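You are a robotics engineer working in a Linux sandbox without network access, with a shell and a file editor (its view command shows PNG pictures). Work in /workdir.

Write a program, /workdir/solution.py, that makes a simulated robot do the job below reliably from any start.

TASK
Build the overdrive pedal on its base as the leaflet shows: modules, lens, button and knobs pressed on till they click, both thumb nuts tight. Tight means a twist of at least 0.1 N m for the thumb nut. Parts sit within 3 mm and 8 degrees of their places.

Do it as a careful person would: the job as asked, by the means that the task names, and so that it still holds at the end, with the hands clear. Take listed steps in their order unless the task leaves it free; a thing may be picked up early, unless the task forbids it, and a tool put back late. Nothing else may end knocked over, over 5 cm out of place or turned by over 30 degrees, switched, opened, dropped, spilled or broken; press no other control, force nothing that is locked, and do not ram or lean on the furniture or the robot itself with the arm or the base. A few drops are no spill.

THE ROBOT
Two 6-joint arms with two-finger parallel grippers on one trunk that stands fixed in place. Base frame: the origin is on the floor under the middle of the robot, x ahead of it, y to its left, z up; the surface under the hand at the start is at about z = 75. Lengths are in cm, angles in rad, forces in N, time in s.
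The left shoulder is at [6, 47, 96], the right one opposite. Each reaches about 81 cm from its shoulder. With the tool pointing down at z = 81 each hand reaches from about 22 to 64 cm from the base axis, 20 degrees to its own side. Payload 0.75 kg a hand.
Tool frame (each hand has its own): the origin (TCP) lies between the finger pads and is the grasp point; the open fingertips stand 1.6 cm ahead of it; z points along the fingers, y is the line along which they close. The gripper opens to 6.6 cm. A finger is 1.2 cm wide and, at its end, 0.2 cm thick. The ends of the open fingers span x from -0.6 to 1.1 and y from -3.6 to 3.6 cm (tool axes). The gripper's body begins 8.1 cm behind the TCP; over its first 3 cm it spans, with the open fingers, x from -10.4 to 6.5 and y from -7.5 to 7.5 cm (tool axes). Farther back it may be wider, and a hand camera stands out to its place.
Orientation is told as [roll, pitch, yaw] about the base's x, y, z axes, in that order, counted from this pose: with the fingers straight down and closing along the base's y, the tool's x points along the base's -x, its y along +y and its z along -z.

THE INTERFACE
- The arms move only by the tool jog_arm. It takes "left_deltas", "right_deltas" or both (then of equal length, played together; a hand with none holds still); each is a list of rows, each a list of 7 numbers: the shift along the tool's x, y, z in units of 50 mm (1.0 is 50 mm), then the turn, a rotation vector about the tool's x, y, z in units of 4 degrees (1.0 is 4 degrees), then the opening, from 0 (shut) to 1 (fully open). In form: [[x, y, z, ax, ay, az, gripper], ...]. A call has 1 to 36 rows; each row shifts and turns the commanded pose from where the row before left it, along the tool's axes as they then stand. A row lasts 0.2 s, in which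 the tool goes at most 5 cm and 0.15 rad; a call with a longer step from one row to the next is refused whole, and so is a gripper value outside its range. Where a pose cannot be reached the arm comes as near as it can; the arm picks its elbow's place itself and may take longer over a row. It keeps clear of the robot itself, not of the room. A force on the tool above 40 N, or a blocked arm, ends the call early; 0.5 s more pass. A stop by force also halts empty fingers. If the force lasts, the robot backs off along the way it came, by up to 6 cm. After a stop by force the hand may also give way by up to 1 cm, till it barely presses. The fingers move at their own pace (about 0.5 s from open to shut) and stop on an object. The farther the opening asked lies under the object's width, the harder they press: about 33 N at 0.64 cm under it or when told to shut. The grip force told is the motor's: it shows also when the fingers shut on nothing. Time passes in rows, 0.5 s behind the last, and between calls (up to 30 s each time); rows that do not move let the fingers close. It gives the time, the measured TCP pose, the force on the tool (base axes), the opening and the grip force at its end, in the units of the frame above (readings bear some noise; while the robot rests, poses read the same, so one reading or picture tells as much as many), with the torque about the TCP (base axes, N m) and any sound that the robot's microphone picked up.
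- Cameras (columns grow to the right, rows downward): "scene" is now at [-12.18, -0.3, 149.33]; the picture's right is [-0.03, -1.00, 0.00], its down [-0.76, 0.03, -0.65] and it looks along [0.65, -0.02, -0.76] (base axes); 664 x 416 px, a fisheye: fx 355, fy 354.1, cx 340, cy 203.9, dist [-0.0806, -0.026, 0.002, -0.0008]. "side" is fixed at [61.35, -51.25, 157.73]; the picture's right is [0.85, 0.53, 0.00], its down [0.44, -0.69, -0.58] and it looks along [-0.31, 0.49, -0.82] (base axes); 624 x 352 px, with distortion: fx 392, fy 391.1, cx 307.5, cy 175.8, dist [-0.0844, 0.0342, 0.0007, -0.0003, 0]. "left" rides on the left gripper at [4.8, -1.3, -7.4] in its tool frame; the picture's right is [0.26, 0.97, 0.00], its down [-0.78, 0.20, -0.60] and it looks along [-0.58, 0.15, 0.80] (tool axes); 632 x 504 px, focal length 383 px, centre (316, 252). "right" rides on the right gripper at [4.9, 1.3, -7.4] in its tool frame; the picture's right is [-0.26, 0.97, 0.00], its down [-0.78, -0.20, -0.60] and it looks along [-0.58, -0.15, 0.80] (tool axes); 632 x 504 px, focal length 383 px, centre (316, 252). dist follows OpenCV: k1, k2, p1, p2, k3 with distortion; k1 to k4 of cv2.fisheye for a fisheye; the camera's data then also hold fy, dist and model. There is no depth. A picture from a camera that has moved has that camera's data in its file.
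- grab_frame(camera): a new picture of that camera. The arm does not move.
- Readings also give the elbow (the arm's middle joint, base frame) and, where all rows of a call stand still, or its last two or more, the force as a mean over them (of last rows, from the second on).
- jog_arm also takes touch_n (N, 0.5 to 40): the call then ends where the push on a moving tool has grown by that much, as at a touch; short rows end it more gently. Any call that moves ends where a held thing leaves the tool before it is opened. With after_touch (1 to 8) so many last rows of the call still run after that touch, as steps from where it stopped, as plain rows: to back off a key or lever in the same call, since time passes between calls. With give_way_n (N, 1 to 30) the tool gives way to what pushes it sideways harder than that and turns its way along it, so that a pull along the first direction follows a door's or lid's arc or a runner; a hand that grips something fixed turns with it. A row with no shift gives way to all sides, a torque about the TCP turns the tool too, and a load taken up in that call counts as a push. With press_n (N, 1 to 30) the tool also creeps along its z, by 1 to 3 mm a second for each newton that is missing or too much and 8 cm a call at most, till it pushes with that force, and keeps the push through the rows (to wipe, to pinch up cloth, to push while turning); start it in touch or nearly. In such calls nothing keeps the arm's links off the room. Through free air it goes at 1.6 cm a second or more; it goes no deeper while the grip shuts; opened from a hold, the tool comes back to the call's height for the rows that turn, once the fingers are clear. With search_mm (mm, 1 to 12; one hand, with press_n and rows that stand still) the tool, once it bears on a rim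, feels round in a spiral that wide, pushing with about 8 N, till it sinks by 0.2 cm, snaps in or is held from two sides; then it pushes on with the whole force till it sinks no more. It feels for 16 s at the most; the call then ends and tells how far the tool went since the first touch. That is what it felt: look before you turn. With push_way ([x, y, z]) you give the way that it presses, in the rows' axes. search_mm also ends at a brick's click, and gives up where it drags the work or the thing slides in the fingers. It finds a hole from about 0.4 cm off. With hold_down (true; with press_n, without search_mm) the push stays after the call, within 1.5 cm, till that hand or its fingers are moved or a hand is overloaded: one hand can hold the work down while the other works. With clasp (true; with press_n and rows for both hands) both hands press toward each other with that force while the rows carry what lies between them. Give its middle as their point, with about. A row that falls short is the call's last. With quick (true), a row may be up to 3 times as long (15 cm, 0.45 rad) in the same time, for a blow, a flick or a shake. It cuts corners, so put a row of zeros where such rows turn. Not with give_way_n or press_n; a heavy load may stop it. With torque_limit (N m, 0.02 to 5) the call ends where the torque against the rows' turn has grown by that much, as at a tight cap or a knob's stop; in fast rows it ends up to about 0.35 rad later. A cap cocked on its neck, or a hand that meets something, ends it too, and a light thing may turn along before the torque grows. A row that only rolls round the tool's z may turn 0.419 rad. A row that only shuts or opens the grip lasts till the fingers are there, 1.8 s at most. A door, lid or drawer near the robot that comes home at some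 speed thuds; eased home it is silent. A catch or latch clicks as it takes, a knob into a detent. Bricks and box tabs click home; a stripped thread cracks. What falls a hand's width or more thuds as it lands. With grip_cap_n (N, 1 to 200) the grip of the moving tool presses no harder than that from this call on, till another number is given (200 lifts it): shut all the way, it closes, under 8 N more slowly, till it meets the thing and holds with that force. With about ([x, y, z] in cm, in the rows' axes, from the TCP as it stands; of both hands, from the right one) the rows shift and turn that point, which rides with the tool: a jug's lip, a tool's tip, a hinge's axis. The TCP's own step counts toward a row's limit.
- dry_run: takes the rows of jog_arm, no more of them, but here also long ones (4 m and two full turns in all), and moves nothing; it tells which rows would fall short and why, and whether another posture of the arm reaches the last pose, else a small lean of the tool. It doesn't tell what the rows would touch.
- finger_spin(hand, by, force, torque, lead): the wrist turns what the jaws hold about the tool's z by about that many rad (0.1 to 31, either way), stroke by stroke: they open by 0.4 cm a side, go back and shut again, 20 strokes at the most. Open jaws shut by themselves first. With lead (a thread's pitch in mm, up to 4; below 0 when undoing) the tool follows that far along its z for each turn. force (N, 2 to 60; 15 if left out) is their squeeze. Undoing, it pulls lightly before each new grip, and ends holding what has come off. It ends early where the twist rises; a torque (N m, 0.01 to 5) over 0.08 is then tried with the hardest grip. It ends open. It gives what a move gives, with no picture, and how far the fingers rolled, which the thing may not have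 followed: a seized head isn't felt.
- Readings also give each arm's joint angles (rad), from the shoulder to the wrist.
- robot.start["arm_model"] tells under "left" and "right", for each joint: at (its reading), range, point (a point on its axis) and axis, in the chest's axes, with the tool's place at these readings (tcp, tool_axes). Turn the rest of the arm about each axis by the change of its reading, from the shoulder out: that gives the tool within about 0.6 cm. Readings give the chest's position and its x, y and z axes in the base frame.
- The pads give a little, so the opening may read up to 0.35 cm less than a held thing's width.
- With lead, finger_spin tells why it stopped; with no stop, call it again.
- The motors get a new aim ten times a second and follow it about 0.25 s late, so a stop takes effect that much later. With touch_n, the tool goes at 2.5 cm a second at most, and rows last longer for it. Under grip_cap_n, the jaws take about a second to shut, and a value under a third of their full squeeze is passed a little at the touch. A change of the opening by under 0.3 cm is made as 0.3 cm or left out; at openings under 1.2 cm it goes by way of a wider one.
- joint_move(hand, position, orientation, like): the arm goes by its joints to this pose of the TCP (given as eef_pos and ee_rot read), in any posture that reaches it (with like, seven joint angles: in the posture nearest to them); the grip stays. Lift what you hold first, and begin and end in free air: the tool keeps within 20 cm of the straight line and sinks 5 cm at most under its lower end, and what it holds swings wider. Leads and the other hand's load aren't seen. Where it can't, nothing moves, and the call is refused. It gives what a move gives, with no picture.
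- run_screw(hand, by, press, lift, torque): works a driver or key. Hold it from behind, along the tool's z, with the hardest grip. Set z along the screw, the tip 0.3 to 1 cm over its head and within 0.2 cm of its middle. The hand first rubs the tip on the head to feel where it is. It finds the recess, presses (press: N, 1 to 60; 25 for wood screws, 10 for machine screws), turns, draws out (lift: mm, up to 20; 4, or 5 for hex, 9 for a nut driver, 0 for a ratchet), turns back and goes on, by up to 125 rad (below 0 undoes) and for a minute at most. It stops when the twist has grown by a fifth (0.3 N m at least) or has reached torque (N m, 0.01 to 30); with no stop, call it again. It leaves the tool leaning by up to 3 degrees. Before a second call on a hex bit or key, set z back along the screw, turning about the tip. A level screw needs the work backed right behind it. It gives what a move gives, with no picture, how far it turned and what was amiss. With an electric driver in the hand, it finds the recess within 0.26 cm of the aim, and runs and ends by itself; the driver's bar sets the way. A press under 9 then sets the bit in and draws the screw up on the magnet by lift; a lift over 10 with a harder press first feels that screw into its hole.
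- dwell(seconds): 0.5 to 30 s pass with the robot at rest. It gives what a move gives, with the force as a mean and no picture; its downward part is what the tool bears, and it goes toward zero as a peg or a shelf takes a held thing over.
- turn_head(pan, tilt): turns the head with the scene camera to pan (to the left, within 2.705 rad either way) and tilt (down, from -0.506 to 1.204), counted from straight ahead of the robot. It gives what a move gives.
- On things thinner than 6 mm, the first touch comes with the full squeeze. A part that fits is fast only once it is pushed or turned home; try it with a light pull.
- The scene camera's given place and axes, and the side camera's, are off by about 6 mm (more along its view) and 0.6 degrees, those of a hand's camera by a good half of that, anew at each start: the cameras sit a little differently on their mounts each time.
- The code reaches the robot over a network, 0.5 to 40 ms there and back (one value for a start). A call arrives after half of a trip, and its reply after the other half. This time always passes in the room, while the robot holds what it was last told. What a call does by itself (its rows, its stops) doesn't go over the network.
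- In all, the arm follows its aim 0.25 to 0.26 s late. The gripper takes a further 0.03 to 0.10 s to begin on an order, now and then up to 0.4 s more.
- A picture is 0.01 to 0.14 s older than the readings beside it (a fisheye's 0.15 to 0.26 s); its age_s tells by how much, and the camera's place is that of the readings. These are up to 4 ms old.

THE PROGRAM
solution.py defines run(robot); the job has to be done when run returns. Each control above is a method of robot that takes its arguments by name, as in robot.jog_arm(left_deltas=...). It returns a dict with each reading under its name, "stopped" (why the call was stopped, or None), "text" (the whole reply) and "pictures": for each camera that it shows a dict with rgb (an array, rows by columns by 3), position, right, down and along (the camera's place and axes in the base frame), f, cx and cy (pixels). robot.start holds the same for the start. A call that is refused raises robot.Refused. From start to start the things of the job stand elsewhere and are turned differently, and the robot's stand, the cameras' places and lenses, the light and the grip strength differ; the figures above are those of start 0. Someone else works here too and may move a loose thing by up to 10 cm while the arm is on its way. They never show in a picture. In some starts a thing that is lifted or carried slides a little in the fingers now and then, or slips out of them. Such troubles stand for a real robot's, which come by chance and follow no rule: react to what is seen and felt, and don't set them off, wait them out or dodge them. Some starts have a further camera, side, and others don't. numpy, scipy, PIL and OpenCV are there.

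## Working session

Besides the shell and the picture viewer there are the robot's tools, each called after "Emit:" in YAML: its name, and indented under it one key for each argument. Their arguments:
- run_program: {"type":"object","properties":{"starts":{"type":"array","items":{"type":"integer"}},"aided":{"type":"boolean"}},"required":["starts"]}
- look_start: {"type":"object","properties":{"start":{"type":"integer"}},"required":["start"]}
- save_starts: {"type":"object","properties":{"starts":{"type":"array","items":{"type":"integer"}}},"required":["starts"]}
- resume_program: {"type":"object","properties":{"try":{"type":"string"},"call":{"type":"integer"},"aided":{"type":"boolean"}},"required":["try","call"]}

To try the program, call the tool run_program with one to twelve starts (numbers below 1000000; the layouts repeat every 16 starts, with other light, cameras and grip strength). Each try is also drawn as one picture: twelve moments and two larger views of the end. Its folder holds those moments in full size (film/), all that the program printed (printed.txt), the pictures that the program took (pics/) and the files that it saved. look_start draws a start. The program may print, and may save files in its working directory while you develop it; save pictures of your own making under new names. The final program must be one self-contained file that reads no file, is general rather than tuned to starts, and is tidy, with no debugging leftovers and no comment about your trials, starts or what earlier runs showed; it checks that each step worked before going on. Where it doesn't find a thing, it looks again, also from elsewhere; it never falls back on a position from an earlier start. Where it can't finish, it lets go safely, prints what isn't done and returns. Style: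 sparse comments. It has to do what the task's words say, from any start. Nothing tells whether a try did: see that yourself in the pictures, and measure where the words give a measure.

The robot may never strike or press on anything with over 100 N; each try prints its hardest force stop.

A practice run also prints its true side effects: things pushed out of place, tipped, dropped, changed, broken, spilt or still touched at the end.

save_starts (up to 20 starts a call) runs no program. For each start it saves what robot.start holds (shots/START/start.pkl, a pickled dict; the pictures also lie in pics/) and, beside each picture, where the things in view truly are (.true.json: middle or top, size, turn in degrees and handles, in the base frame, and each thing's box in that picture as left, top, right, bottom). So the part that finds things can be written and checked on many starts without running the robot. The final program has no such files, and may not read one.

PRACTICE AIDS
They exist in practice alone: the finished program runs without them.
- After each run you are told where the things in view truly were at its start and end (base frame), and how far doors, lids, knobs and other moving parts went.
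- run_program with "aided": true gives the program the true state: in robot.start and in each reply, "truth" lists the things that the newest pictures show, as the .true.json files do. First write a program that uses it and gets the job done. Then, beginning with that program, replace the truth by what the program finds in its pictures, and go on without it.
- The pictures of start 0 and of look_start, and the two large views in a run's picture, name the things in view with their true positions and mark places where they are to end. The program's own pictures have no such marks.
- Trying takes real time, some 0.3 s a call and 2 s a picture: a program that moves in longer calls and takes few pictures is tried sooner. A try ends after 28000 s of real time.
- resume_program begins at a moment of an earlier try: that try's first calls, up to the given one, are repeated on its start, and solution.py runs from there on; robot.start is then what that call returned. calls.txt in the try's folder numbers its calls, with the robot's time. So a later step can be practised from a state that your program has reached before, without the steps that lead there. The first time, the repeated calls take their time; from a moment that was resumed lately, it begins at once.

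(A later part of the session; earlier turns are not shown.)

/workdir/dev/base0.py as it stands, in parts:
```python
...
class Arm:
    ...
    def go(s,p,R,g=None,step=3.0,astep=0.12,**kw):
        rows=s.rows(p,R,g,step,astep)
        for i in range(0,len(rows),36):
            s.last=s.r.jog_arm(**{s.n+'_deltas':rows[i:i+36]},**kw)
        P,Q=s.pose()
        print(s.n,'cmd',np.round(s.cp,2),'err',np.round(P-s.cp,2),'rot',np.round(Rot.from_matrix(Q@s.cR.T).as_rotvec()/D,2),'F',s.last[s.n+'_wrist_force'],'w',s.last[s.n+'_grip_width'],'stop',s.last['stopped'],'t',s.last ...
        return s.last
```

Emit:
run_program:
  starts: [0]

```text
start 0: the program ran to its end; ended at 148 s after 203 calls; force stops 0; side effects: none; picture: runs/003_start0/film.png
truly, at the start (base frame, cm): block battery middle [35.0, -25.1, 76.7], turned -85.0 degrees; long spacer middle [34.1, 17.0, 76.8], turned 104.0 degrees; long spacer middle [40.4, 36.5, 76.8], turned 125.0 degrees; pedal circuit board middle [52.0, 5.0, 78.8], turned -90.0 degrees; short spacer middle [37.0, 15.4, 76.7], turned -59.0 degrees; short spacer middle [46.1, 34.3, 76.7], turned -54.0 degrees; pedal cover middle [51.8, 30.5, 78.2], turned -90.0 degrees; tone module middle [53.4, -18.2, 76.5], turned 93.0 degrees; tone module middle [53.8, -21.0, 76.6], turned -96.0 degrees; tone module middle [44.3, -25.2, 76.5], turned 1.0 degrees; thumb nut middle [44.2, -15.0, 76.5], turned -47.0 degrees; thumb nut middle [53.7, -14.7, 76.5], turned 18.0 degrees; lamp lens middle [42.5, -19.2, 76.4], turned -23.0 degrees; foot button middle [44.3, -31.6, 76.5], turned 173.0 degrees; pedal knob middle [49.5, -10.4, 76.8], turned 159.0 degrees; pedal knob middle [48.5, -15.8, 76.8], turned 88.0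 degrees
truly, at the end (base frame, cm): block battery middle [35.0, -25.1, 76.7], turned -85.0 degrees; long spacer middle [34.1, 17.0, 76.8], turned 104.0 degrees; long spacer middle [40.4, 36.5, 76.8], turned 125.0 degrees; pedal circuit board middle [52.0, 5.0, 78.8], turned -90.0 degrees; short spacer middle [37.0, 15.4, 76.7], turned -59.0 degrees; short spacer middle [46.1, 34.3, 76.7], turned -54.0 degrees; pedal cover middle [51.8, 30.5, 78.2], turned -90.0 degrees; tone module middle [53.4, -18.2, 76.5], turned 93.0 degrees; tone module middle [53.8, -21.0, 76.6], turned -96.0 degrees; tone module middle [44.3, -25.2, 76.5], turned 1.0 degrees; thumb nut middle [44.2, -15.0, 76.5], turned -47.0 degrees; thumb nut middle [53.7, -14.7, 76.5], turned 18.0 degrees; lamp lens middle [42.5, -19.2, 76.4], turned -23.0 degrees; foot button middle [44.3, -31.6, 76.5], turned 173.0 degrees; pedal knob middle [49.5, -10.4, 76.8], turned 159.0 degrees; pedal knob middle [48.5, -15.8, 76.8], turned 88.0 degrees
2. 12. 90.] err [-0.14 -0.13  0.19] rot [-0.26  0.14 -0.69] F [-0.8, 1.7, 1.1] w 6.59 stop None t 137.8 []
left cmd [42. 12. 90.] err [-0.1  -0.17  0.19] rot [-0.46  0.07 -0.62] F [-0.3, 0.1, 0.3] w 6.59 stop None t 138.5 []
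left cmd [42. 12. 90.] err [-0.11 -0.06  0.17] rot [-0.16 -0.02 -0.2 ] F [-2.0, 1.4, -0.3] w 6.59 stop None t 139.2 []
left cmd [42. 12. 90.] err [-0.11 -0.06  0.17] rot [-0.16 -0.02 -0.3 ] F [-0.7, 0.8, -0.2] w 6.59 stop None t 139.9 []
left cmd [42. 12. 90.] err [-0.11 -0.06  0.17] rot [-0.16 -0.02  0.2 ] F [0.1, 0.1, 0.5] w 6.59 stop None t 140.6 []
left cmd [42. 12. 90.] err [-0.11 -0.06  0.17] rot [-0.16 -0.02  0.41] F [0.4, -1.1, 0.2] w 6.59 stop None t 141.3 []
left cmd [42. 12. 90.] err [-0.08 -0.09  0.16] rot [-0.19 -0.14  0.23] F [1.8, 0.2, 0.6] w 6.59 stop None t 142.0 []
left cmd [42. 12. 90.] err [-0.02 -0.15  0.15] rot [-0.34 -0.24  0.27] F [0.5, -0.1, 0.4] w 6.59 stop None t 142.7 []
left cmd [42. 12. 90.] err [-0.1  -0.2   0.13] rot [-0.49  0.03  0.19] F [0.1, 0.4, 0.1] w 6.59 stop None t 143.6 []
left cmd [42. 12. 90.] err [-0.08 -0.09  0.13] rot [-0.25  0.06  0.29] F [0.4, 0.2, 0.4] w 6.59 stop None t 144.5 []
clock: 145.6
left_eef_pos: [39.78, 19.96, 90.68]
left_ee_rot: [0.005, 0.038, -0.51]
left_wrist_force: [2.2, -2.3, 0.5]
left_ft_torque: [-0.01, 0.03, -0.05]
left_grip_width: 6.59
left_grasp_force: 0.0
left_joint angles: [0.674, 0.363, 0.0, 1.593, 0.002, 1.223, 0.164]
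left_elbow: [18.71, 36.89, 121.89]
right_eef_pos: [29.83, -34.98, 103.69]
right_ee_rot: [0.007, 0.0, 0.003]
right_wrist_force: [0.0, -0.1, -0.1]
right_ft_torque: [0.02, -0.02, -0.01]
right_grip_width: 6.59
right_grasp_force: 0.1
right_joint angles: [0.463, -0.302, 0.0, 1.965, 0.007, 1.477, 0.457]
right_elbow: [3.1, -48.4, 126.4]
chest position: [0.02, -0.0, 95.99]
chest axes: [[1.0, 0.0, 0.0], [0.0, 1.0, 0.0], [0.0, 0.0, 1.0]]
head pan, tilt: [-0.035, 0.867]
clock: 146.3
left_eef_pos: [39.77, 20.0, 90.66]
left_ee_rot: [0.005, 0.038, -0.508]
left_wrist_force: [1.7, -1.3, -0.4]
left_ft_torque: [-0.03, -0.01, 0.02]
left_grip_width: 6.59
left_grasp_force: 0.1
clock: 147.1
left_eef_pos: [39.85, 20.16, 90.65]
left_ee_rot: [0.006, 0.038, -0.504]
left_wrist_force: [-1.2, 0.0, -0.1]
left_ft_torque: [-0.02, 0.0, 0.03]
left_grip_width: 6.59
left_grasp_force: 0.0

clock: 147.8
left_eef_pos: [39.86, 20.16, 90.66]
left_ee_rot: [0.006, 0.038, -0.504]
left_wrist_force: [0.0, 0.9, -0.6]
left_mean force: [-0.75, 0.28, -0.53]
left_ft_torque: [0.0, 0.0, 0.06]
left_grip
```

```bash
cd /workdir; ls runs/003_start0; head -8 runs/003_start0/printed.txt | cut -c1-700; cat > dev/kin.py <<'E'
import numpy as np
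from scipy.spatial.transform import Rotation as Rot
R0=np.diag([-1.,1,-1])
def rpy(r,p,y): return Rot.from_euler('xyz',[r,p,y]).as_matrix()@R0
IDX=[0,1,3,4,5,6]
class Kin:
    def __init__(s,m,chest=(0,0,96)):
        s.at=np.array(m['at'])[IDX]; s.pt=np.array(m['point'])[IDX]+chest; s.ax=np.array(m['axis'])[IDX]; s.ax/=np.linalg.norm(s.ax,axis=1)[:,None]
        s.tcp=np.array(m['tcp'])+chest; u,_,v=np.linalg.svd(np.array(m['tool_axes']).T); s.R=u@v
    def fk(s,q,jac=False):
        R=np.eye(3);t=np.zeros(3);A=[];P=[]
        for i in range(6):
            A.append(R@s.ax[i]);P.append(R@s.pt[i]+t)
            Q=Rot.from_rotvec(s.ax[i]*(q[i]-s.at[i])).as_matrix()
            t=t+R@(s.pt[i]-Q@s.pt[i]); R=R@Q
        p=R@s.tcp+t
        if not jac: return p,R@s.R
        A=np.array(A);P=np.array(P)
        return p,R@s.R,np.vstack([np.cross(A,p-P).T,A.T])
    def ik(s,p,R,q):
        q=np.array(q,float)
        for i in range(30):
            a,b,J=s.fk(q,True)
            e=np.r_[p-a,Rot.from_matrix(R@b.T).as_rotvec()]
            q+=np.linalg.solve(J,e)
            if abs(e).max()<1e-7:break
        return q
E
cat > dev/an1.py <<'E'
import sys,pickle;sys.path.insert(0,'dev')
from kin import *
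np.set_printoptions(precision=1,suppress=True,linewidth=200)
m,log=pickle.load(open('runs/003_start0/log.pkl','rb'))
K=Kin(m['left'])
q0=None
for tag,cp,cR,r in log[:110]:
    q=np.array(r['left_joint angles'])[IDX]
    p=np.array(r['left_eef_pos']);R=rpy(*r['left_ee_rot'])
    qm=K.ik(p,R,q); qc=K.ik(cp,cR,q)
    if q0 is None: q0=qc
    print(tag,'cmd',(qc-q0)*1e3,'err',(qm-qc)*1e3,'dp mm',(p-cp)*10, 'rd',(q-qm)*1e3 if tag in('start','dwell') else '')
E
python3 dev/an1.py | head -90
```

```text
calls.txt
film
film.png
log.pkl
pics
printed.txt
solution.py
right cmd [ 30. -35. 104.] err [ 0.04  0.23 -0.3 ] rot [0.11 0.   0.17] F [0.8, 1.7, 0.6] w 6.59 stop None t 1.7 []
left cmd [42. 12. 90.] err [-0.09 -0.22  0.32] rot [-0.24 -0.02  0.18] F [0.2, 0.0, 0.4] w 6.59 stop None t 3.4 []
{'stopped': None, 'text': 'every row is in reach', 'every row is in reach': '', 'pictures': {}}
{'stopped': None, 'text': 'left hand would fall short: row 1 (row 1: the arm is stretched; short by 16.4 cm and 0.0 rad; no clear posture reaches the last pose from here)', 'left hand would fall short': 'row 1 (row 1: the arm is stretched; short by 16.4 cm and 0.0 rad; no clear posture reaches the last pose from here)', 'pictures': {}}
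[41.9, 11.78, 90.25] [-0.004, -0.002, -0.696]
[41.91, 11.79, 90.23] [-0.004, -0.002, -0.696]
[41.91, 11.79, 90.21] [-0.004, -0.002, -0.696]
left cmd [42.15 12.   90.  ] err [-0.13 -0.22  0.22] rot [-0.36 -0.07 -0.11] F [0.7, -0.2, -0.5] w 6.59 stop None t 8.7 []
start cmd [0. 0. 0. 0. 0. 0.] err [ 3.3 -2.2 -7.2  2.9  6.2  5.7] dp mm [-0.9 -2.2  3.2] rd [ 0.5 -0.2 -0.3  0.   0.2  1. ]
dwell cmd [ 0. -0.  0.  0. -0. -0.] err [ 3.  -1.1 -6.6  4.   5.5  4.1] dp mm [-1.  -2.2  2.5] rd [ 0.8 -1.3 -0.8 -1.1 -1.1  0.6]
dwell cmd [ 0. -0.  0.  0. -0.  0.] err [ 2.7 -0.9 -6.3  4.   4.9  3.8] dp mm [-0.9 -2.1  2.3] rd [ 1.1  0.5 -1.2 -1.1 -0.5 -1.1]
dwell cmd [ 0. -0.  0.  0. -0.  0.] err [ 2.7 -0.8 -5.9  4.   4.4  3.8] dp mm [-0.9 -2.1  2.1] rd [ 1.1  0.3 -1.5 -1.1  0.  -1.1]
ax0 cmd [-2.1  3.9 -6.7 -0.   2.9 -2.1] err [ 3.5 -3.8 -1.   3.8 -0.5  0.6] dp mm [-1.3 -2.2  2.2] rd 
ax0 cmd [ -4.1   7.8 -13.5  -0.    5.8  -4.1] err [ 4.1 -8.5  7.8  3.8 -4.6  1.3] dp mm [-2.5 -1.5  2. ] rd 
ax0 cmd [ -6.2  11.7 -20.4  -0.    8.7  -6.2] err [  5.3 -10.1  11.8   3.   -3.8   3.6] dp mm [-3.6 -1.   1.7] rd 
ax0 cmd [ -8.3  15.7 -27.3  -0.   11.6  -8.3] err [ 5.5 -9.1 12.1  3.  -5.2  3.9] dp mm [-3.6 -1.2  1.1] rd 
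ax0 cmd [-10.3  19.7 -34.2  -0.   14.6 -10.3] err [ 6.2 -7.7  8.4  3.  -2.8  4.6] dp mm [-3.5 -1.8  1.5] rd 
ax0 cmd [-12.3  23.7 -41.3  -0.   17.6 -12.3] err [ 4.7 -9.2 11.5  4.  -4.6  3.8] dp mm [-3.4 -1.1  1.3] rd 
ax0 cmd [-14.4  27.7 -48.3  -0.   20.6 -14.4] err [ 4.  -8.   9.9  3.9 -5.1  3.1] dp mm [-2.8 -1.2  1.2] rd 
ax0 cmd [-16.4  31.8 -55.5  -0.   23.7 -16.4] err [  5.2 -10.5  14.2   3.9  -7.    4.4] dp mm [-3.7 -1.2  1.2] rd 
ax0 cmd [-18.4  35.9 -62.7  -0.   26.8 -18.4] err [  4.7 -13.2  19.    4.   -8.    3.8] dp mm [-4.2 -0.4  1.2] rd 
ax0 cmd [-20.4  40.  -69.9  -0.   29.9 -20.4] err [  3.2 -15.   19.1   3.9  -7.3   2.3] dp mm [-3.7  0.2  2.1] rd 
ax0 cmd [-18.4  35.9 -62.7  -0.   26.8 -18.4] err [  1.  -10.7  11.2   3.9  -3.7   0.2] dp mm [-2.1  0.2  2.2] rd 
ax0 cmd [-16.4  31.8 -55.5  -0.   23.7 -16.4] err [-0.5 -5.6  3.4  2.8 -2.9 -1.1] dp mm [-0.2 -0.2  1.9] rd 
ax0 cmd [-14.4  27.7 -48.3  -0.   20.6 -14.4] err [-2.7 -1.3  2.2  3.  -3.1 -3.3] dp mm [0.6 0.5 0. ] rd 
ax0 cmd [-12.3  23.7 -41.3  -0.   17.6 -12.3] err [-4.6  2.7 -1.7  3.1 -1.2 -3.3] dp mm [ 1.6  0.9 -0.9] rd 
ax0 cmd [-10.3  19.7 -34.2  -0.   14.6 -10.3] err [-6.7  6.8 -0.9  4.4 -1.1 -5.7] dp mm [ 1.8  1.8 -3.2] rd 
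ax0 cmd [ -8.3  15.7 -27.3  -0.   11.6  -8.3] err [-8.9  9.8 -3.4  4.4 -1.7 -7.9] dp mm [ 3.   2.2 -4. ] rd 
ax0 cmd [ -6.2  11.7 -20.4  -0.    8.7  -6.2] err [-6.5 13.1 -1.8  3.8 -0.5 -6.4] dp mm [ 1.6  2.  -6.1] rd 
ax0 cmd [ -4.1   7.8 -13.5  -0.    5.8  -4.1] err [-6.  17.1 -2.5  4.  -0.8 -5. ] dp mm [ 1.4  1.8 -7.9] rd 
ax0 cmd [-2.1  3.9 -6.7 -0.   2.9 -2.1] err [-8.2 15.5  0.7  4.9 -4.5 -7.4] dp mm [ 2.   2.5 -8. ] rd 
ax0 cmd [ 0.  0.  0.  0. -0.  0.] err [-9.1 19.2 -5.3  5.  -2.1 -8.3] dp mm [ 3.   2.1 -8.1] rd 
ax0 cmd [ 2.1 -3.9  6.7  0.  -2.8  2.1] err [-6.  21.8 -9.1  5.  -1.  -5.2] dp mm [ 2.4  0.5 -8.3] rd 
ax0 cmd [ 4.2 -7.7 13.3  0.  -5.6  4.2] err [-6.9 18.  -4.9  5.  -1.4 -6.1] dp mm [ 2.1  1.4 -7.6] rd 
ax0 cmd [  6.3 -11.5  19.9   0.   -8.4   6.3] err [-5.5 17.6 -6.9  5.1  1.  -4.7] dp mm [ 1.7  0.8 -6.8] rd 
ax0 cmd [  8.4 -15.3  26.4   0.  -11.2   8.4] err [ -4.3  21.9 -12.9   3.1   2.8  -3. ] dp mm [ 2.3 -0.1 -7.2] rd 
ax0 cmd [ 10.5 -19.   32.9   0.  -13.9  10.5] err [-5.7 18.5 -7.7  5.1  0.8 -5. ] dp mm [ 1.9  0.7 -7. ] rd 
ax0 cmd [ 12.7 -22.8  39.4   0.  -16.6  12.7] err [ -6.7  20.9 -11.7   3.1   2.7  -4.5] dp mm [ 3.   0.9 -7. ] rd 
ax0 cmd [ 14.8 -26.5  45.8   0.  -19.3  14.8] err [-5.5 18.1 -8.5  3.1  2.3 -4.3] dp mm [ 2.1  0.9 -6.5] rd 
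ax0 cmd [ 16.9 -30.2  52.1   0.  -21.9  16.9] err [-4.1 19.1 -6.8  3.2 -0.5 -2.9] dp mm [ 1.6  0.4 -7.5] rd 
ax0 cmd [ 19.1 -33.8  58.4   0.  -24.6  19.1] err [-5.1 21.5 -8.7  3.2 -1.  -2.9] dp mm [ 2.3  0.4 -8.1] rd 
ax0 cmd [ 21.3 -37.5  64.6   0.  -27.2  21.3] err [-3.  19.3 -8.8  2.2  1.3 -1.5] dp mm [ 1.5  0.  -7. ] rd 
ax0 cmd [ 19.1 -33.8  58.4   0.  -24.6  19.1] err [-0.9 14.7  0.6  2.2 -3.4  0.6] dp mm [-0.3  0.3 -7.4] rd 
ax0 cmd [ 16.9 -30.2  52.1   0.  -21.9  16.9] err [ 1.4 10.6  5.5  2.2 -4.3  2.9] dp mm [-1.8  0.2 -6.8] rd 
ax0 cmd [ 14.8 -26.5  45.8   0.  -19.3  14.8] err [ 2.6  7.6  5.1  5.  -4.1  3.3] dp mm [-2.4 -0.8 -5.2] rd 
ax0 cmd [ 12.7 -22.8  39.4   0.  -16.6  12.7] err [ 4.3  4.4  4.6  4.7 -3.4  3.1] dp mm [-2.8 -1.5 -3.5] rd 
ax0 cmd [ 10.5 -19.   32.9   0.  -13.9  10.5] err [ 5.   0.8  4.8  4.7 -0.   3.8] dp mm [-3.4 -1.4 -1.8] rd 
ax0 cmd [  8.4 -15.3  26.4   0.  -11.2   8.4] err [ 5.3 -3.1  7.1  4.3 -2.3  4.2] dp mm [-3.4 -1.5 -0.5] rd 
ax0 cmd [  6.3 -11.5  19.9   0.   -8.4   6.3] err [ 4.4 -6.5  9.9  4.3 -1.7  3.4] dp mm [-3.6 -0.7  0.4] rd 
ax0 cmd [ 4.2 -7.7 13.3  0.  -5.6  4.2] err [ 5.4 -9.4 10.4  3.9 -4.3  4.5] dp mm [-3.5 -1.4  1.7] rd 
ax0 cmd [ 2.1 -3.9  6.7  0.  -2.8  2.1] err [  4.1 -10.8  10.7   3.9  -3.2   3.2] dp mm [-3.2 -0.8  2.3] rd 
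ax0 cmd [ 0. -0.  0.  0. -0.  0.] err [  3.6 -12.2   9.5   4.1   1.5   2.7] dp mm [-3.4 -0.3  3.4] rd 
ax1 cmd [-2.1 -3.7  6.5 -0.  -2.8 -2.1] err [ 5.2 -6.6  1.7  4.   2.6  2.3] dp mm [-2.8 -2.   2.8] rd 
ax1 cmd [-4.3 -7.5 13.  -0.  -5.5 -4.3] err [ 5.5 -3.2 -4.1  3.8  3.   2.6] dp mm [-1.9 -3.   2.8] rd 
ax1 cmd [ -6.5 -11.2  19.4  -0.   -8.2  -6.5] err [ 6.4  1.3 -7.5  3.8  0.9  3.5] dp mm [-1.4 -4.1  1.5] rd 
ax1 cmd [ -8.6 -14.8  25.7  -0.  -10.9  -8.6] err [ 6.9  4.1 -2.9  3.1 -1.4  4.2] dp mm [-2.2 -3.5 -1.2] rd 
ax1 cmd [-10.8 -18.5  32.   -0.  -13.5 -10.8] err [ 5.5  7.7 -4.6  3.5  1.7  4.7] dp mm [-2.  -2.8 -2.5] rd 
ax1 cmd [-13.  -22.1  38.3  -0.  -16.1 -13. ] err [ 5.8 12.4 -6.5  3.6  0.9  4.9] dp mm [-1.8 -3.2 -4.3] rd 
ax1 cmd [-15.2 -25.7  44.5  -0.  -18.7 -15.2] err [ 6.  15.5 -4.2  3.9 -0.6  5. ] dp mm [-2.3 -2.9 -6.5] rd 
ax1 cmd [-17.4 -29.3  50.6  -0.  -21.3 -17.4] err [ 6.1 15.3 -1.2  3.9 -2.3  5.1] dp mm [-2.7 -2.6 -7.2] rd 
ax1 cmd [-19.6 -32.9  56.8  -0.  -23.9 -19.6] err [ 4.1 16.5 -4.3  3.9 -0.4  3.1] dp mm [-1.7 -2.2 -6.9] rd 
ax1 cmd [-21.9 -36.4  62.8  -0.  -26.4 -21.9] err [ 6.3 19.  -7.2  3.9 -0.   5.3] dp mm [-2.  -3.4 -7.3] rd 
ax1 cmd [-19.6 -32.9  56.8  -0.  -23.9 -19.6] err [ 3.9 15.  -1.   3.9 -2.2  3. ] dp mm [-2.  -1.8 -7.1] rd 
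ax1 cmd [-17.4 -29.3  50.6  -0.  -21.3 -17.4] err [ 1.6 10.6  6.2  3.9 -5.   0.6] dp mm [-2.1 -0.1 -7. ] rd 
ax1 cmd [-15.2 -25.7  44.5  -0.  -18.7 -15.2] err [-1.   7.5 11.2  5.  -4.9 -2.3] dp mm [-2.3  1.5 -6.9] rd 
ax1 cmd [-13.  -22.1  38.3  -0.  -16.1 -13. ] err [-2.7  3.3 10.3  3.7 -3.8 -3.7] dp mm [-1.3  2.1 -4.6] rd 
ax1 cmd [-10.8 -18.5  32.   -0.  -13.5 -10.8] err [-4.8 -1.6 14.9  3.5 -6.5 -5.7] dp mm [-0.9  3.2 -3.5] rd 
ax1 cmd [ -8.6 -14.8  25.7  -0.  -10.9  -8.6] err [-7.1 -3.7 11.9  3.4 -3.4 -7. ] dp mm [ 0.2  3.8 -1.6] rd 
ax1 cmd [ -6.5 -11.2  19.4  -0.   -8.2  -6.5] err [-7.8 -7.2  6.8  4.  -2.9 -5.8] dp mm [1.5 2.9 1.6] rd 
ax1 cmd [-4.3 -7.5 13.  -0.  -5.5 -4.3] err [ -9.2 -10.5   9.6   3.9  -2.3  -7.2] dp mm [1.5 3.9 2.5] rd 
ax1 cmd [-2.1 -3.7  6.5 -0.  -2.8 -2.1] err [ -8.8 -10.6  10.7   3.9  -3.4  -6.7] dp mm [1.3 3.8 2.2] rd 
ax1 cmd [ 0. -0.  0.  0. -0.  0.] err [ -9.5 -14.3  14.7   3.9  -4.7  -8.4] dp mm [1.1 4.5 2.9] rd 
ax1 cmd [ 2.1  3.8 -6.6  0.   2.8  2.1] err [ -6.1 -12.7  13.1   4.   -2.6  -5. ] dp mm [-0.1  3.3  2.6] rd 
ax1 cmd [  4.3   7.6 -13.2   0.    5.6   4.3] err [ -5.9 -11.3  11.4   4.   -2.3  -4.8] dp mm [0.1 3.  2.4] rd 
ax1 cmd [  6.4  11.4 -19.8   0.    8.4   6.4] err [-7.7 -8.8  7.7  4.  -1.2 -6.6] dp mm [1.2 3.2 2.2] rd 
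ax1 cmd [  8.5  15.2 -26.5   0.   11.3   8.5] err [-6.7 -8.5  9.6  4.  -3.4 -5.6] dp mm [0.8 2.9 1.5] rd 
ax1 cmd [ 10.6  19.1 -33.3   0.   14.2  10.6] err [-6.8 -9.1  9.6  4.  -2.9 -5.7] dp mm [0.8 3.  1.8] rd 
ax1 cmd [ 12.7  23.  -40.1   0.   17.1  12.7] err [-6.3 -8.3  9.4  3.9 -3.4 -5.1] dp mm [0.7 2.7 1.5] rd 
ax1 cmd [ 14.8  26.9 -47.    0.   20.1  14.8] err [ -6.7 -10.1   9.7   3.8  -3.9  -5.5] dp mm [1.  2.8 2.3] rd 
ax1 cmd [ 16.9  30.9 -53.9   0.   23.   16.9] err [-5.9 -9.3 10.1  2.7 -5.1 -3.4] dp mm [0.9 2.6 1.8] rd 
ax1 cmd [ 18.9  34.9 -60.9   0.   26.1  18.9] err [-6.4 -6.5  3.5  2.9  0.7 -3.9] dp mm [1.4 2.4 2.3] rd 
ax1 cmd [ 21.   38.9 -68.    0.   29.1  21. ] err [-8.3 -8.3  8.   2.9 -2.  -5.8] dp mm [1.7 3.5 1.9] rd 
ax1 cmd [ 18.9  34.9 -60.9   0.   26.1  18.9] err [-6.  -4.5 -0.   2.6 -0.7 -3.5] dp mm [2.1 1.5 2.3] rd 
ax1 cmd [ 16.9  30.9 -53.9   0.   23.   16.9] err [-3.9 -0.3 -4.6  2.6 -0.3 -1.4] dp mm [2.  0.1 1.5] rd 
ax1 cmd [ 14.8  26.9 -47.    0.   20.1  14.8] err [-2.8  4.1 -5.7  4.1  1.3 -0.7] dp mm [ 1.2 -0.3 -0.4] rd 
ax1 cmd [ 12.7  23.  -40.1   0.   17.1  12.7] err [  0.    8.5 -11.2   4.3   4.3   2.1] dp mm [ 0.6 -1.8 -1.1] rd 
ax1 cmd [ 10.6  19.1 -33.3   0.   14.2  10.6] err [ 1.9 11.5 -7.3  3.6  0.6  5.1] dp mm [-0.3 -2.  -3.7] rd 
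ax1 cmd [  8.5  15.2 -26.5   0.   11.3   8.5] err [ 4.  15.3 -8.9  3.9  2.3  5.1] dp mm [-1.2 -2.7 -5.2] rd 
ax1 cmd [  6.4  11.4 -19.8   0.    8.4   6.4] err [ 5.8 18.8 -8.3  4.3  3.2  4.8] dp mm [-2.3 -3.  -7.1] rd 
ax1 cmd [  4.3   7.6 -13.2   0.    5.6   4.3] err [ 5.1 18.4 -6.2  4.3  1.5  4.1] dp mm [-2.2 -2.6 -7.5] rd 
ax1 cmd [ 2.1  3.8 -6.6  0.   2.8  2.1] err [ 4.4 18.7 -4.9  5.1 -2.1  3.1] dp mm [-1.8 -2.7 -8. ] rd 
ax1 cmd [-0. -0.  0.  0. -0. -0.] err [ 5.2 15.9 -4.1  5.1 -0.1  4. ] dp mm [-2.4 -2.7 -6.8] rd 
ax2 cmd [ 0.  -1.5 -2.6  0.   4.1  0. ] err [ 3.8 16.1 -0.2  5.1 -4.2  2.6] dp mm [-2.1 -2.  -8. ] rd 
ax2 cmd [ 0.  -2.9 -5.3  0.   8.2  0. ] err [ 3.5 17.8  0.9  5.4 -3.1  2.3] dp mm [-2.5 -1.5 -9.2] rd 
ax2 cmd [ 0.  -4.4 -8.   0.  12.3  0. ] err [ 3.1 15.7  3.9  5.4 -3.9  1.8] dp mm [-2.7 -1.  -9. ] rd 
ax2 cmd [  0.   -5.8 -10.7   0.   16.5   0. ] err [ 4.3 17.2  6.2  3.7 -2.6  3.5] dp mm [ -3.6  -0.5 -10.4] rd 
ax2 cmd [  0.   -7.2 -13.4   0.   20.6   0. ] err [ 4.1 15.8  7.3  3.9 -0.3  3.2] dp mm [ -4.   0. -10.] rd 
ax2 cmd [  0.   -8.6 -16.2   0.   24.8   0. ] err [ 4.2 15.1  7.4  3.9  0.3  3.4] dp mm [-4.1  0.  -9.7] rd 
```

```bash
cd /workdir
cat dev/kin.py dev/base0.py > solution.py; cat >> solution.py <<'E'
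def toolR(hand,p,yaw,tilt):
    sh=np.array([6,47 if hand=='left' else -47]); d=np.array(p[:2])-sh; a=np.arctan2(d[1],d[0])
    ax=np.array([np.sin(a),-np.cos(a),0])
    return Rot.from_rotvec(ax*tilt*D).as_matrix()@rpy(0,0,yaw*D)
def run(robot):
    A={h:Arm(robot,h) for h in('left','right')}
    K={h:Kin(robot.start['arm_model'][h]) for h in A}
    rng=np.random.default_rng(1)
    b=[t for t in robot.start['truth'] if t['name']=='pedal circuit board'][0]['centre']
    bx,by=b[0]-9.5,b[1]
    log=[]
    park={'left':[26,36,102],'right':[26,-36,102]}
    for h in A: A[h].go(park[h],rpy(0,0,0))
    for h,sg in(('left',1),('right',-1)):
        a=A[h]; n=0; q=K[h].at.copy()
        while n<30:
            yaw=rng.uniform(-100,100)-sg*30; tilt=rng.choice([0,0,15,30])
            look=np.array([bx+rng.uniform(-3,6),by+rng.uniform(-8,8),76.5])
            dist=rng.uniform(19,32)
            R=toolR(h,look,yaw,tilt)
            ca=R@np.array([-0.58,0.15*sg,0.8]); cp=look-ca*dist
            p=cp-R@np.array([4.8,-1.3*sg,-7.4])
            w=p-20*R[:,2]
            if p[2]<85 or np.linalg.norm(w-[6,47*sg,96])>58.5 or np.linalg.norm(w[:2]-[6,47*sg])<25 or (p+R@[-10.4,0,-9])[0]>b[0]+4 or p[0]>b[0]: continue
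            try: q2=K[h].ik(p,R,K[h].at)
            except: continue
            if abs(q2[5])>2.9 or not 0.4<q2[4]<2.1: continue
            for via in ([(a.cp+p)/2+[0,0,2]] if 0 else []): pass
            r=a.go(p,R,step=2.5)
            r=robot.grab_frame(camera=h)
            log.append((h,a.cp.copy(),a.cR.copy(),a.last,r)); n+=1
        a.go(a.cp+[0,0,5],a.cR); a.go(park[h],rpy(0,0,0))
        for g in (0.8,0.6,0.4,0.3,0.2,0):
            a.go(a.cp,a.cR,g); a.go(a.cp,a.cR,g)
            r=robot.grab_frame(camera=h); log.append((h,a.cp.copy(),a.cR.copy(),a.last,r))
    pickle.dump((robot.start,log),open('log.pkl','wb'))
E
```

```text
(no output)
```

Emit:
run_program:
  starts: [0,2]
  aided: true

```text
start 0: the program ran to its end; ended at 191 s after 162 calls; force stops 0; side effects: none; picture: runs/004_start0/film.png
truly, at the start (base frame, cm): block battery middle [35.0, -25.1, 76.7], turned -85.0 degrees; long spacer middle [34.1, 17.0, 76.8], turned 104.0 degrees; long spacer middle [40.4, 36.5, 76.8], turned 125.0 degrees; pedal circuit board middle [52.0, 5.0, 78.8], turned -90.0 degrees; short spacer middle [37.0, 15.4, 76.7], turned -59.0 degrees; short spacer middle [46.1, 34.3, 76.7], turned -54.0 degrees; pedal cover middle [51.8, 30.5, 78.2], turned -90.0 degrees; tone module middle [53.4, -18.2, 76.5], turned 93.0 degrees; tone module middle [53.8, -21.0, 76.6], turned -96.0 degrees; tone module middle [44.3, -25.2, 76.5], turned 1.0 degrees; thumb nut middle [44.2, -15.0, 76.5], turned -47.0 degrees; thumb nut middle [53.7, -14.7, 76.5], turned 18.0 degrees; lamp lens middle [42.5, -19.2, 76.4], turned -23.0 degrees; foot button middle [44.3, -31.6, 76.5], turned 173.0 degrees; pedal knob middle [49.5, -10.4, 76.8],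 turned 159.0 degrees; pedal knob middle [48.5, -15.8, 76.8], turned 88.0 degrees
truly, at the end (base frame, cm): block battery middle [35.0, -25.1, 76.7], turned -85.0 degrees; long spacer middle [34.1, 17.0, 76.8], turned 104.0 degrees; long spacer middle [40.4, 36.5, 76.8], turned 125.0 degrees; pedal circuit board middle [52.0, 5.0, 78.8], turned -90.0 degrees; short spacer middle [37.0, 15.4, 76.7], turned -59.0 degrees; short spacer middle [46.1, 34.3, 76.7], turned -54.0 degrees; pedal cover middle [51.8, 30.5, 78.2], turned -90.0 degrees; tone module middle [53.4, -18.2, 76.5], turned 93.0 degrees; tone module middle [53.8, -21.0, 76.6], turned -96.0 degrees; tone module middle [44.3, -25.2, 76.5], turned 1.0 degrees; thumb nut middle [44.2, -15.0, 76.5], turned -47.0 degrees; thumb nut middle [53.7, -14.7, 76.5], turned 18.0 degrees; lamp lens middle [42.5, -19.2, 76.4], turned -23.0 degrees; foot button middle [44.3, -31.6, 76.5], turned 173.0 degrees; pedal knob middle [49.5, -10.4, 76.8], turned 159.0 degrees; pedal knob middle [48.5, -15.8, 76.8], turned 88.0 degrees
 -0.11  0.11] rot [-0.22 -0.06 -0.7 ] F [-2.0, -3.3, -1.2] w 6.59 stop None t 163.2 []
right cmd [41.23 -4.78 88.62] err [ 0.25 -0.28 -0.77] rot [-1.35  0.67 -0.46] F [2.3, 2.4, 0.0] w 6.59 stop None t 164.3 []
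right cmd [34.76 11.98 89.11] err [ 1.5  -3.59 -0.31] rot [ -7.91 -10.29  30.42] F [-1.9, -3.6, 0.0] w 6.59 stop None t 169.0 []
right cmd [28.93  9.26 88.48] err [ 4.08 -6.09 -1.61] rot [-8.12 -9.74 29.65] F [1.0, 2.6, -0.8] w 6.59 stop None t 171.0 []
right cmd [28.24  1.84 90.9 ] err [ 6.43 -5.2  -0.76] rot [-8.3  -9.5  30.23] F [0.7, -0.1, -2.0] w 6.59 stop None t 172.3 []
right cmd [29.7  -6.08 94.12] err [ 9.57 -2.9   1.82] rot [ -7.36 -10.39  30.31] F [-1.2, -2.3, -0.8] w 6.59 stop None t 174.2 []
right cmd [ 49.82 -17.4   90.8 ] err [5.54 8.64 6.62] rot [-7.23 -7.21  7.19] F [-2.8, -1.7, -1.6] w 6.59 stop None t 176.4 []
right cmd [ 49.82 -17.4   95.8 ] err [5.22 8.39 1.79] rot [-7.93 -6.09  7.15] F [-2.3, 0.2, 0.1] w 6.59 stop None t 177.1 []
right cmd [ 26. -36. 102.] err [6.96 6.7  2.06] rot [-6.98 -7.24  8.08] F [1.8, 1.5, 0.3] w 6.59 stop None t 181.3 []
right cmd [ 26. -36. 102.] err [6.93 6.66 2.07] rot [-6.9  -6.99  7.87] F [0.4, 1.7, 1.2] w 5.3 stop None t 182.2 []
right cmd [ 26. -36. 102.] err [6.92 6.65 2.06] rot [-6.9  -6.99  7.87] F [0.9, 1.6, 0.5] w 5.3 stop None t 182.9 []
right cmd [ 26. -36. 102.] err [6.9  6.62 2.06] rot [-7.02 -7.    7.86] F [0.1, 0.1, 0.1] w 4.0 stop None t 183.9 []
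right cmd [ 26. -36. 102.] err [6.9  6.61 2.06] rot [-7.02 -7.    7.86] F [0.4, 1.1, -0.2] w 4.0 stop None t 184.6 []
right cmd [ 26. -36. 102.] err [6.9  6.6  2.05] rot [-6.91 -6.92  7.76] F [0.7, 0.7, 1.3] w 2.59 stop None t 185.5 []
right cmd [ 26. -36. 102.] err [6.9  6.59 2.05] rot [-6.91 -6.92  7.76] F [0.5, 0.7, 0.2] w 2.59 stop None t 186.2 []
right cmd [ 26. -36. 102.] err [6.88 6.6  2.04] rot [-6.91 -6.92  7.76] F [1.3, 0.4, 0.1] w 2.0 stop None t 187.1 []
right cmd [ 26. -36. 102.] err [6.88 6.6  2.04] rot [-6.91 -6.92  7.76] F [1.2, 1.3, -0.3] w 2.0 stop None t 187.8 []
right cmd [ 26. -36. 102.] err [6.84 6.53 2.02] rot [-7.04 -6.81  7.59] F [0.8, 0.3, 0.8] w 1.3 stop None t 188.8 []
right cmd [ 26. -36. 102.] err [6.84 6.52 2.02] rot [-7.04 -6.81  7.59] F [0.4, 0.4, -0.6] w 1.3 stop None t 189.4 []
right cmd [ 26. -36. 102.] err [6.82 6.54 2.02] rot [-6.94 -6.79  7.48] F [0.8, 1.3, 0.3] w 0.0 stop None t 190.4 []
right cmd [ 26. -36. 102.] err [6.82 6.53 2.02] rot [-6.94 -6.79  7.48] F [1.3, 0.8, 0.8] w 0.0 stop None t 191.1 []

start 2: the program ran to its end; ended at 182 s after 162 calls; force stops 0; side effects: none; picture: runs/004_start2/film.png
truly, at the start (base frame, cm): block battery middle [42.6, -28.4, 76.7], turned -29.0 degrees; long spacer middle [33.9, 18.5, 75.9], turned 102.0 degrees; long spacer middle [56.0, 20.2, 76.8], turned 2.0 degrees; pedal circuit board middle [57.0, 0.0, 78.8], turned -90.0 degrees; short spacer middle [41.4, 16.1, 76.7], turned -50.0 degrees; short spacer middle [52.6, 20.7, 76.7], turned -135.0 degrees; pedal cover middle [47.4, 32.6, 78.2], turned 23.0 degrees; tone module middle [53.4, -19.4, 76.5], turned -99.0 degrees; tone module middle [57.3, -16.4, 76.5], turned -157.0 degrees; tone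 module middle [47.9, -29.6, 76.5], turned -26.0 degrees; thumb nut middle [47.4, -16.0, 76.5], turned -90.0 degrees; thumb nut middle [51.9, -23.1, 76.5], turned -42.0 degrees; lamp lens middle [57.0, -22.6, 76.4], turned 149.0 degrees; foot button middle [48.8, -36.4, 76.5], turned 146.0 degrees; pedal knob middle [52.8, -13.7, 76.8], turned -5.0 degrees; pedal knob middle [58.1, -25.8, 76.8], turned -179.0 degrees
truly, at the end (base frame, cm): block battery middle [42.6, -28.4, 76.7], turned -29.0 degrees; long spacer middle [33.9, 18.5, 75.9], turned 102.0 degrees; long spacer middle [56.0, 20.2, 76.8], turned 2.0 degrees; pedal circuit board middle [57.0, 0.0, 78.8], turned -90.0 degrees; short spacer middle [41.4, 16.1, 76.7], turned -50.0 degrees; short spacer middle [52.6, 20.7, 76.7], turned -135.0 degrees; pedal cover middle [47.4, 32.6, 78.2], turned 23.0 degrees; tone module middle [53.4, -19.4, 76.5], turned -99.0 degrees; tone module middle [57.3, -16.4, 76.5], turned -157.0 degrees; tone module middle [47.9, -29.6, 76.5], turned -26.0 degrees; thumb nut middle [47.4, -16.0, 76.5], turned -90.0 degrees; thumb nut middle [51.9, -23.1, 76.5], turned -42.0 degrees; lamp lens middle [57.0, -22.6, 76.4], turned 149.0 degrees; foot button middle [48.8, -36.4, 76.5], turned 146.0 degrees; pedal knob middle [52.8, -13.7, 76.8], turned -5.0 degrees; pedal knob middle [58.1, -25.8, 76.8], turned -179.0 degrees
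 F [-2.2, -1.7, -0.4] w 6.6 stop None t 153.8 []
right cmd [ 47.17 -15.39  85.66] err [-0.18  0.16 -0.74] rot [-0.65  1.17 -0.59] F [1.7, 1.6, -1.4] w 6.6 stop None t 155.2 []
right cmd [34.32 -5.84 92.31] err [ 0.04 -0.23  0.2 ] rot [ 0.01 -0.11  0.14] F [-1.9, -2.8, -0.9] w 6.6 stop None t 158.4 []
right cmd [38.41 -8.64 93.72] err [-0.25  0.07  0.15] rot [ 0.19  0.09 -0.36] F [-2.0, -1.6, -0.6] w 6.6 stop None t 160.5 []
right cmd [36.4   5.88 94.9 ] err [ 0.12 -0.36  0.07] rot [-0.28  0.45 -0.08] F [-0.6, -2.3, 0.2] w 6.6 stop None t 164.9 []
right cmd [36.26  1.21 88.22] err [-0.24  0.17 -0.74] rot [-0.8   0.97 -0.26] F [1.7, 2.6, -1.4] w 6.6 stop None t 166.6 []
right cmd [41.04  7.89 86.96] err [-0.25 -0.11  0.06] rot [-0.22  0.09  0.54] F [-2.2, -3.3, 0.5] w 6.6 stop None t 168.0 []
right cmd [41.04  7.89 91.96] err [-0.24 -0.19 -1.84] rot [-1.6   1.15 -0.14] F [0.3, -0.6, -1.3] w 6.6 stop None t 168.9 []
right cmd [ 26. -36. 102.] err [-0.02  0.31  0.1 ] rot [ 0.92 -0.   -0.29] F [1.3, 0.3, 0.5] w 6.6 stop None t 172.7 []
right cmd [ 26. -36. 102.] err [-0.13  0.19  0.09] rot [ 0.63  0.4  -0.17] F [1.4, 0.5, 0.4] w 5.31 stop None t 173.6 []
right cmd [ 26. -36. 102.] err [-0.13  0.19  0.09] rot [ 0.63  0.4  -0.17] F [-0.5, 0.7, 0.4] w 5.31 stop None t 174.3 []
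right cmd [ 26. -36. 102.] err [-0.1   0.15  0.09] rot [ 0.69  0.4  -0.17] F [1.2, 0.4, 0.4] w 3.99 stop None t 175.2 []
right cmd [ 26. -36. 102.] err [-0.11  0.14  0.09] rot [ 0.69  0.4  -0.17] F [0.9, 0.9, 0.8] w 3.99 stop None t 175.9 []
right cmd [ 26. -36. 102.] err [-0.09  0.12  0.04] rot [ 0.63  0.29 -0.23] F [0.5, 1.1, 0.2] w 2.61 stop None t 176.8 []
right cmd [ 26. -36. 102.] err [-0.09  0.11  0.04] rot [ 0.63  0.29 -0.23] F [0.9, 0.3, 0.8] w 2.61 stop None t 177.5 []
right cmd [ 26. -36. 102.] err [-0.1   0.16  0.03] rot [ 0.8   0.29 -0.17] F [1.1, 0.6, 1.6] w 2.01 stop None t 178.3 []
right cmd [ 26. -36. 102.] err [-0.11  0.16  0.03] rot [ 0.8   0.29 -0.17] F [1.3, 0.4, 0.6] w 2.01 stop None t 179.0 []
right cmd [ 26. -36. 102.] err [-0.09  0.11  0.03] rot [ 0.63  0.29 -0.17] F [0.9, -0.7, 1.2] w 1.29 stop None t 179.7 []
right cmd [ 26. -36. 102.] err [-0.09  0.11  0.02] rot [ 0.63  0.29 -0.17] F [0.7, 0.7, 0.5] w 1.29 stop None t 180.4 []
right cmd [ 26. -36. 102.] err [-0.14  0.14  0.09] rot [ 0.8   0.17 -0.17] F [1.7, 1.3, 0.4] w 0.0 stop None t 181.3 []
right cmd [ 26. -36. 102.] err [-0.14  0.13  0.08] rot [ 0.8   0.17 -0.17] F [1.1, 1.3, -0.3] w 0.0 stop None t 182.0 []
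```

```bash
cd /workdir; ls runs runs/004*; df -h . | tail -1
```

```text
runs:
002_start0
003_start0
004_start0
004_start2

runs/004_start0:
calls.txt
film
film.png
log.pkl
pics
printed.txt
solution.py

runs/004_start2:
calls.txt
film
film.png
log.pkl
pics
printed.txt
solution.py
/dev/vda        252G  1.7G   80G   2% /
```

```bash
cd /workdir; python3 - <<'E'
import pickle,cv2,numpy as np
st,log=pickle.load(open('runs/004_start0/log.pkl','rb'))
ims=[]
for i,(h,cp,cR,r,g) in enumerate(log):
    im=cv2.resize(g['pictures'][h]['rgb'][::-1,::-1,::-1],None,fx=0.33,fy=0.33,interpolation=cv2.INTER_AREA).copy()
    cv2.putText(im,str(i),(3,14),0,0.5,(0,255,255),1); ims.append(im)
cv2.imwrite('pics/m.png',np.vstack([np.hstack(ims[r:r+9]) for r in range(0,72,9)]))
print(log[0][4].keys()); print(log[3][4]['truth'][:3])
E
```

```text
dict_keys(['stopped', 'text', 'taken', 'truth', 'pictures'])
[{'name': 'block battery', 'centre': [35.0, -25.1, 76.7], 'size': [4.8, 2.6, 1.7], 'yaw': -85.0, 'tilt': 0, 'foot_top_z': [75.9, 77.6]}, {'name': 'long spacer', 'centre': [34.1, 17.0, 76.8], 'size': [1.2, 1.2, 1.9], 'yaw': 104.0, 'tilt': 0, 'foot_top_z': [75.9, 77.8]}, {'name': 'long spacer', 'centre': [40.4, 36.5, 76.8], 'size': [1.2, 1.2, 1.9], 'yaw': 125.0, 'tilt': 0, 'foot_top_z': [75.9, 77.8]}]
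```

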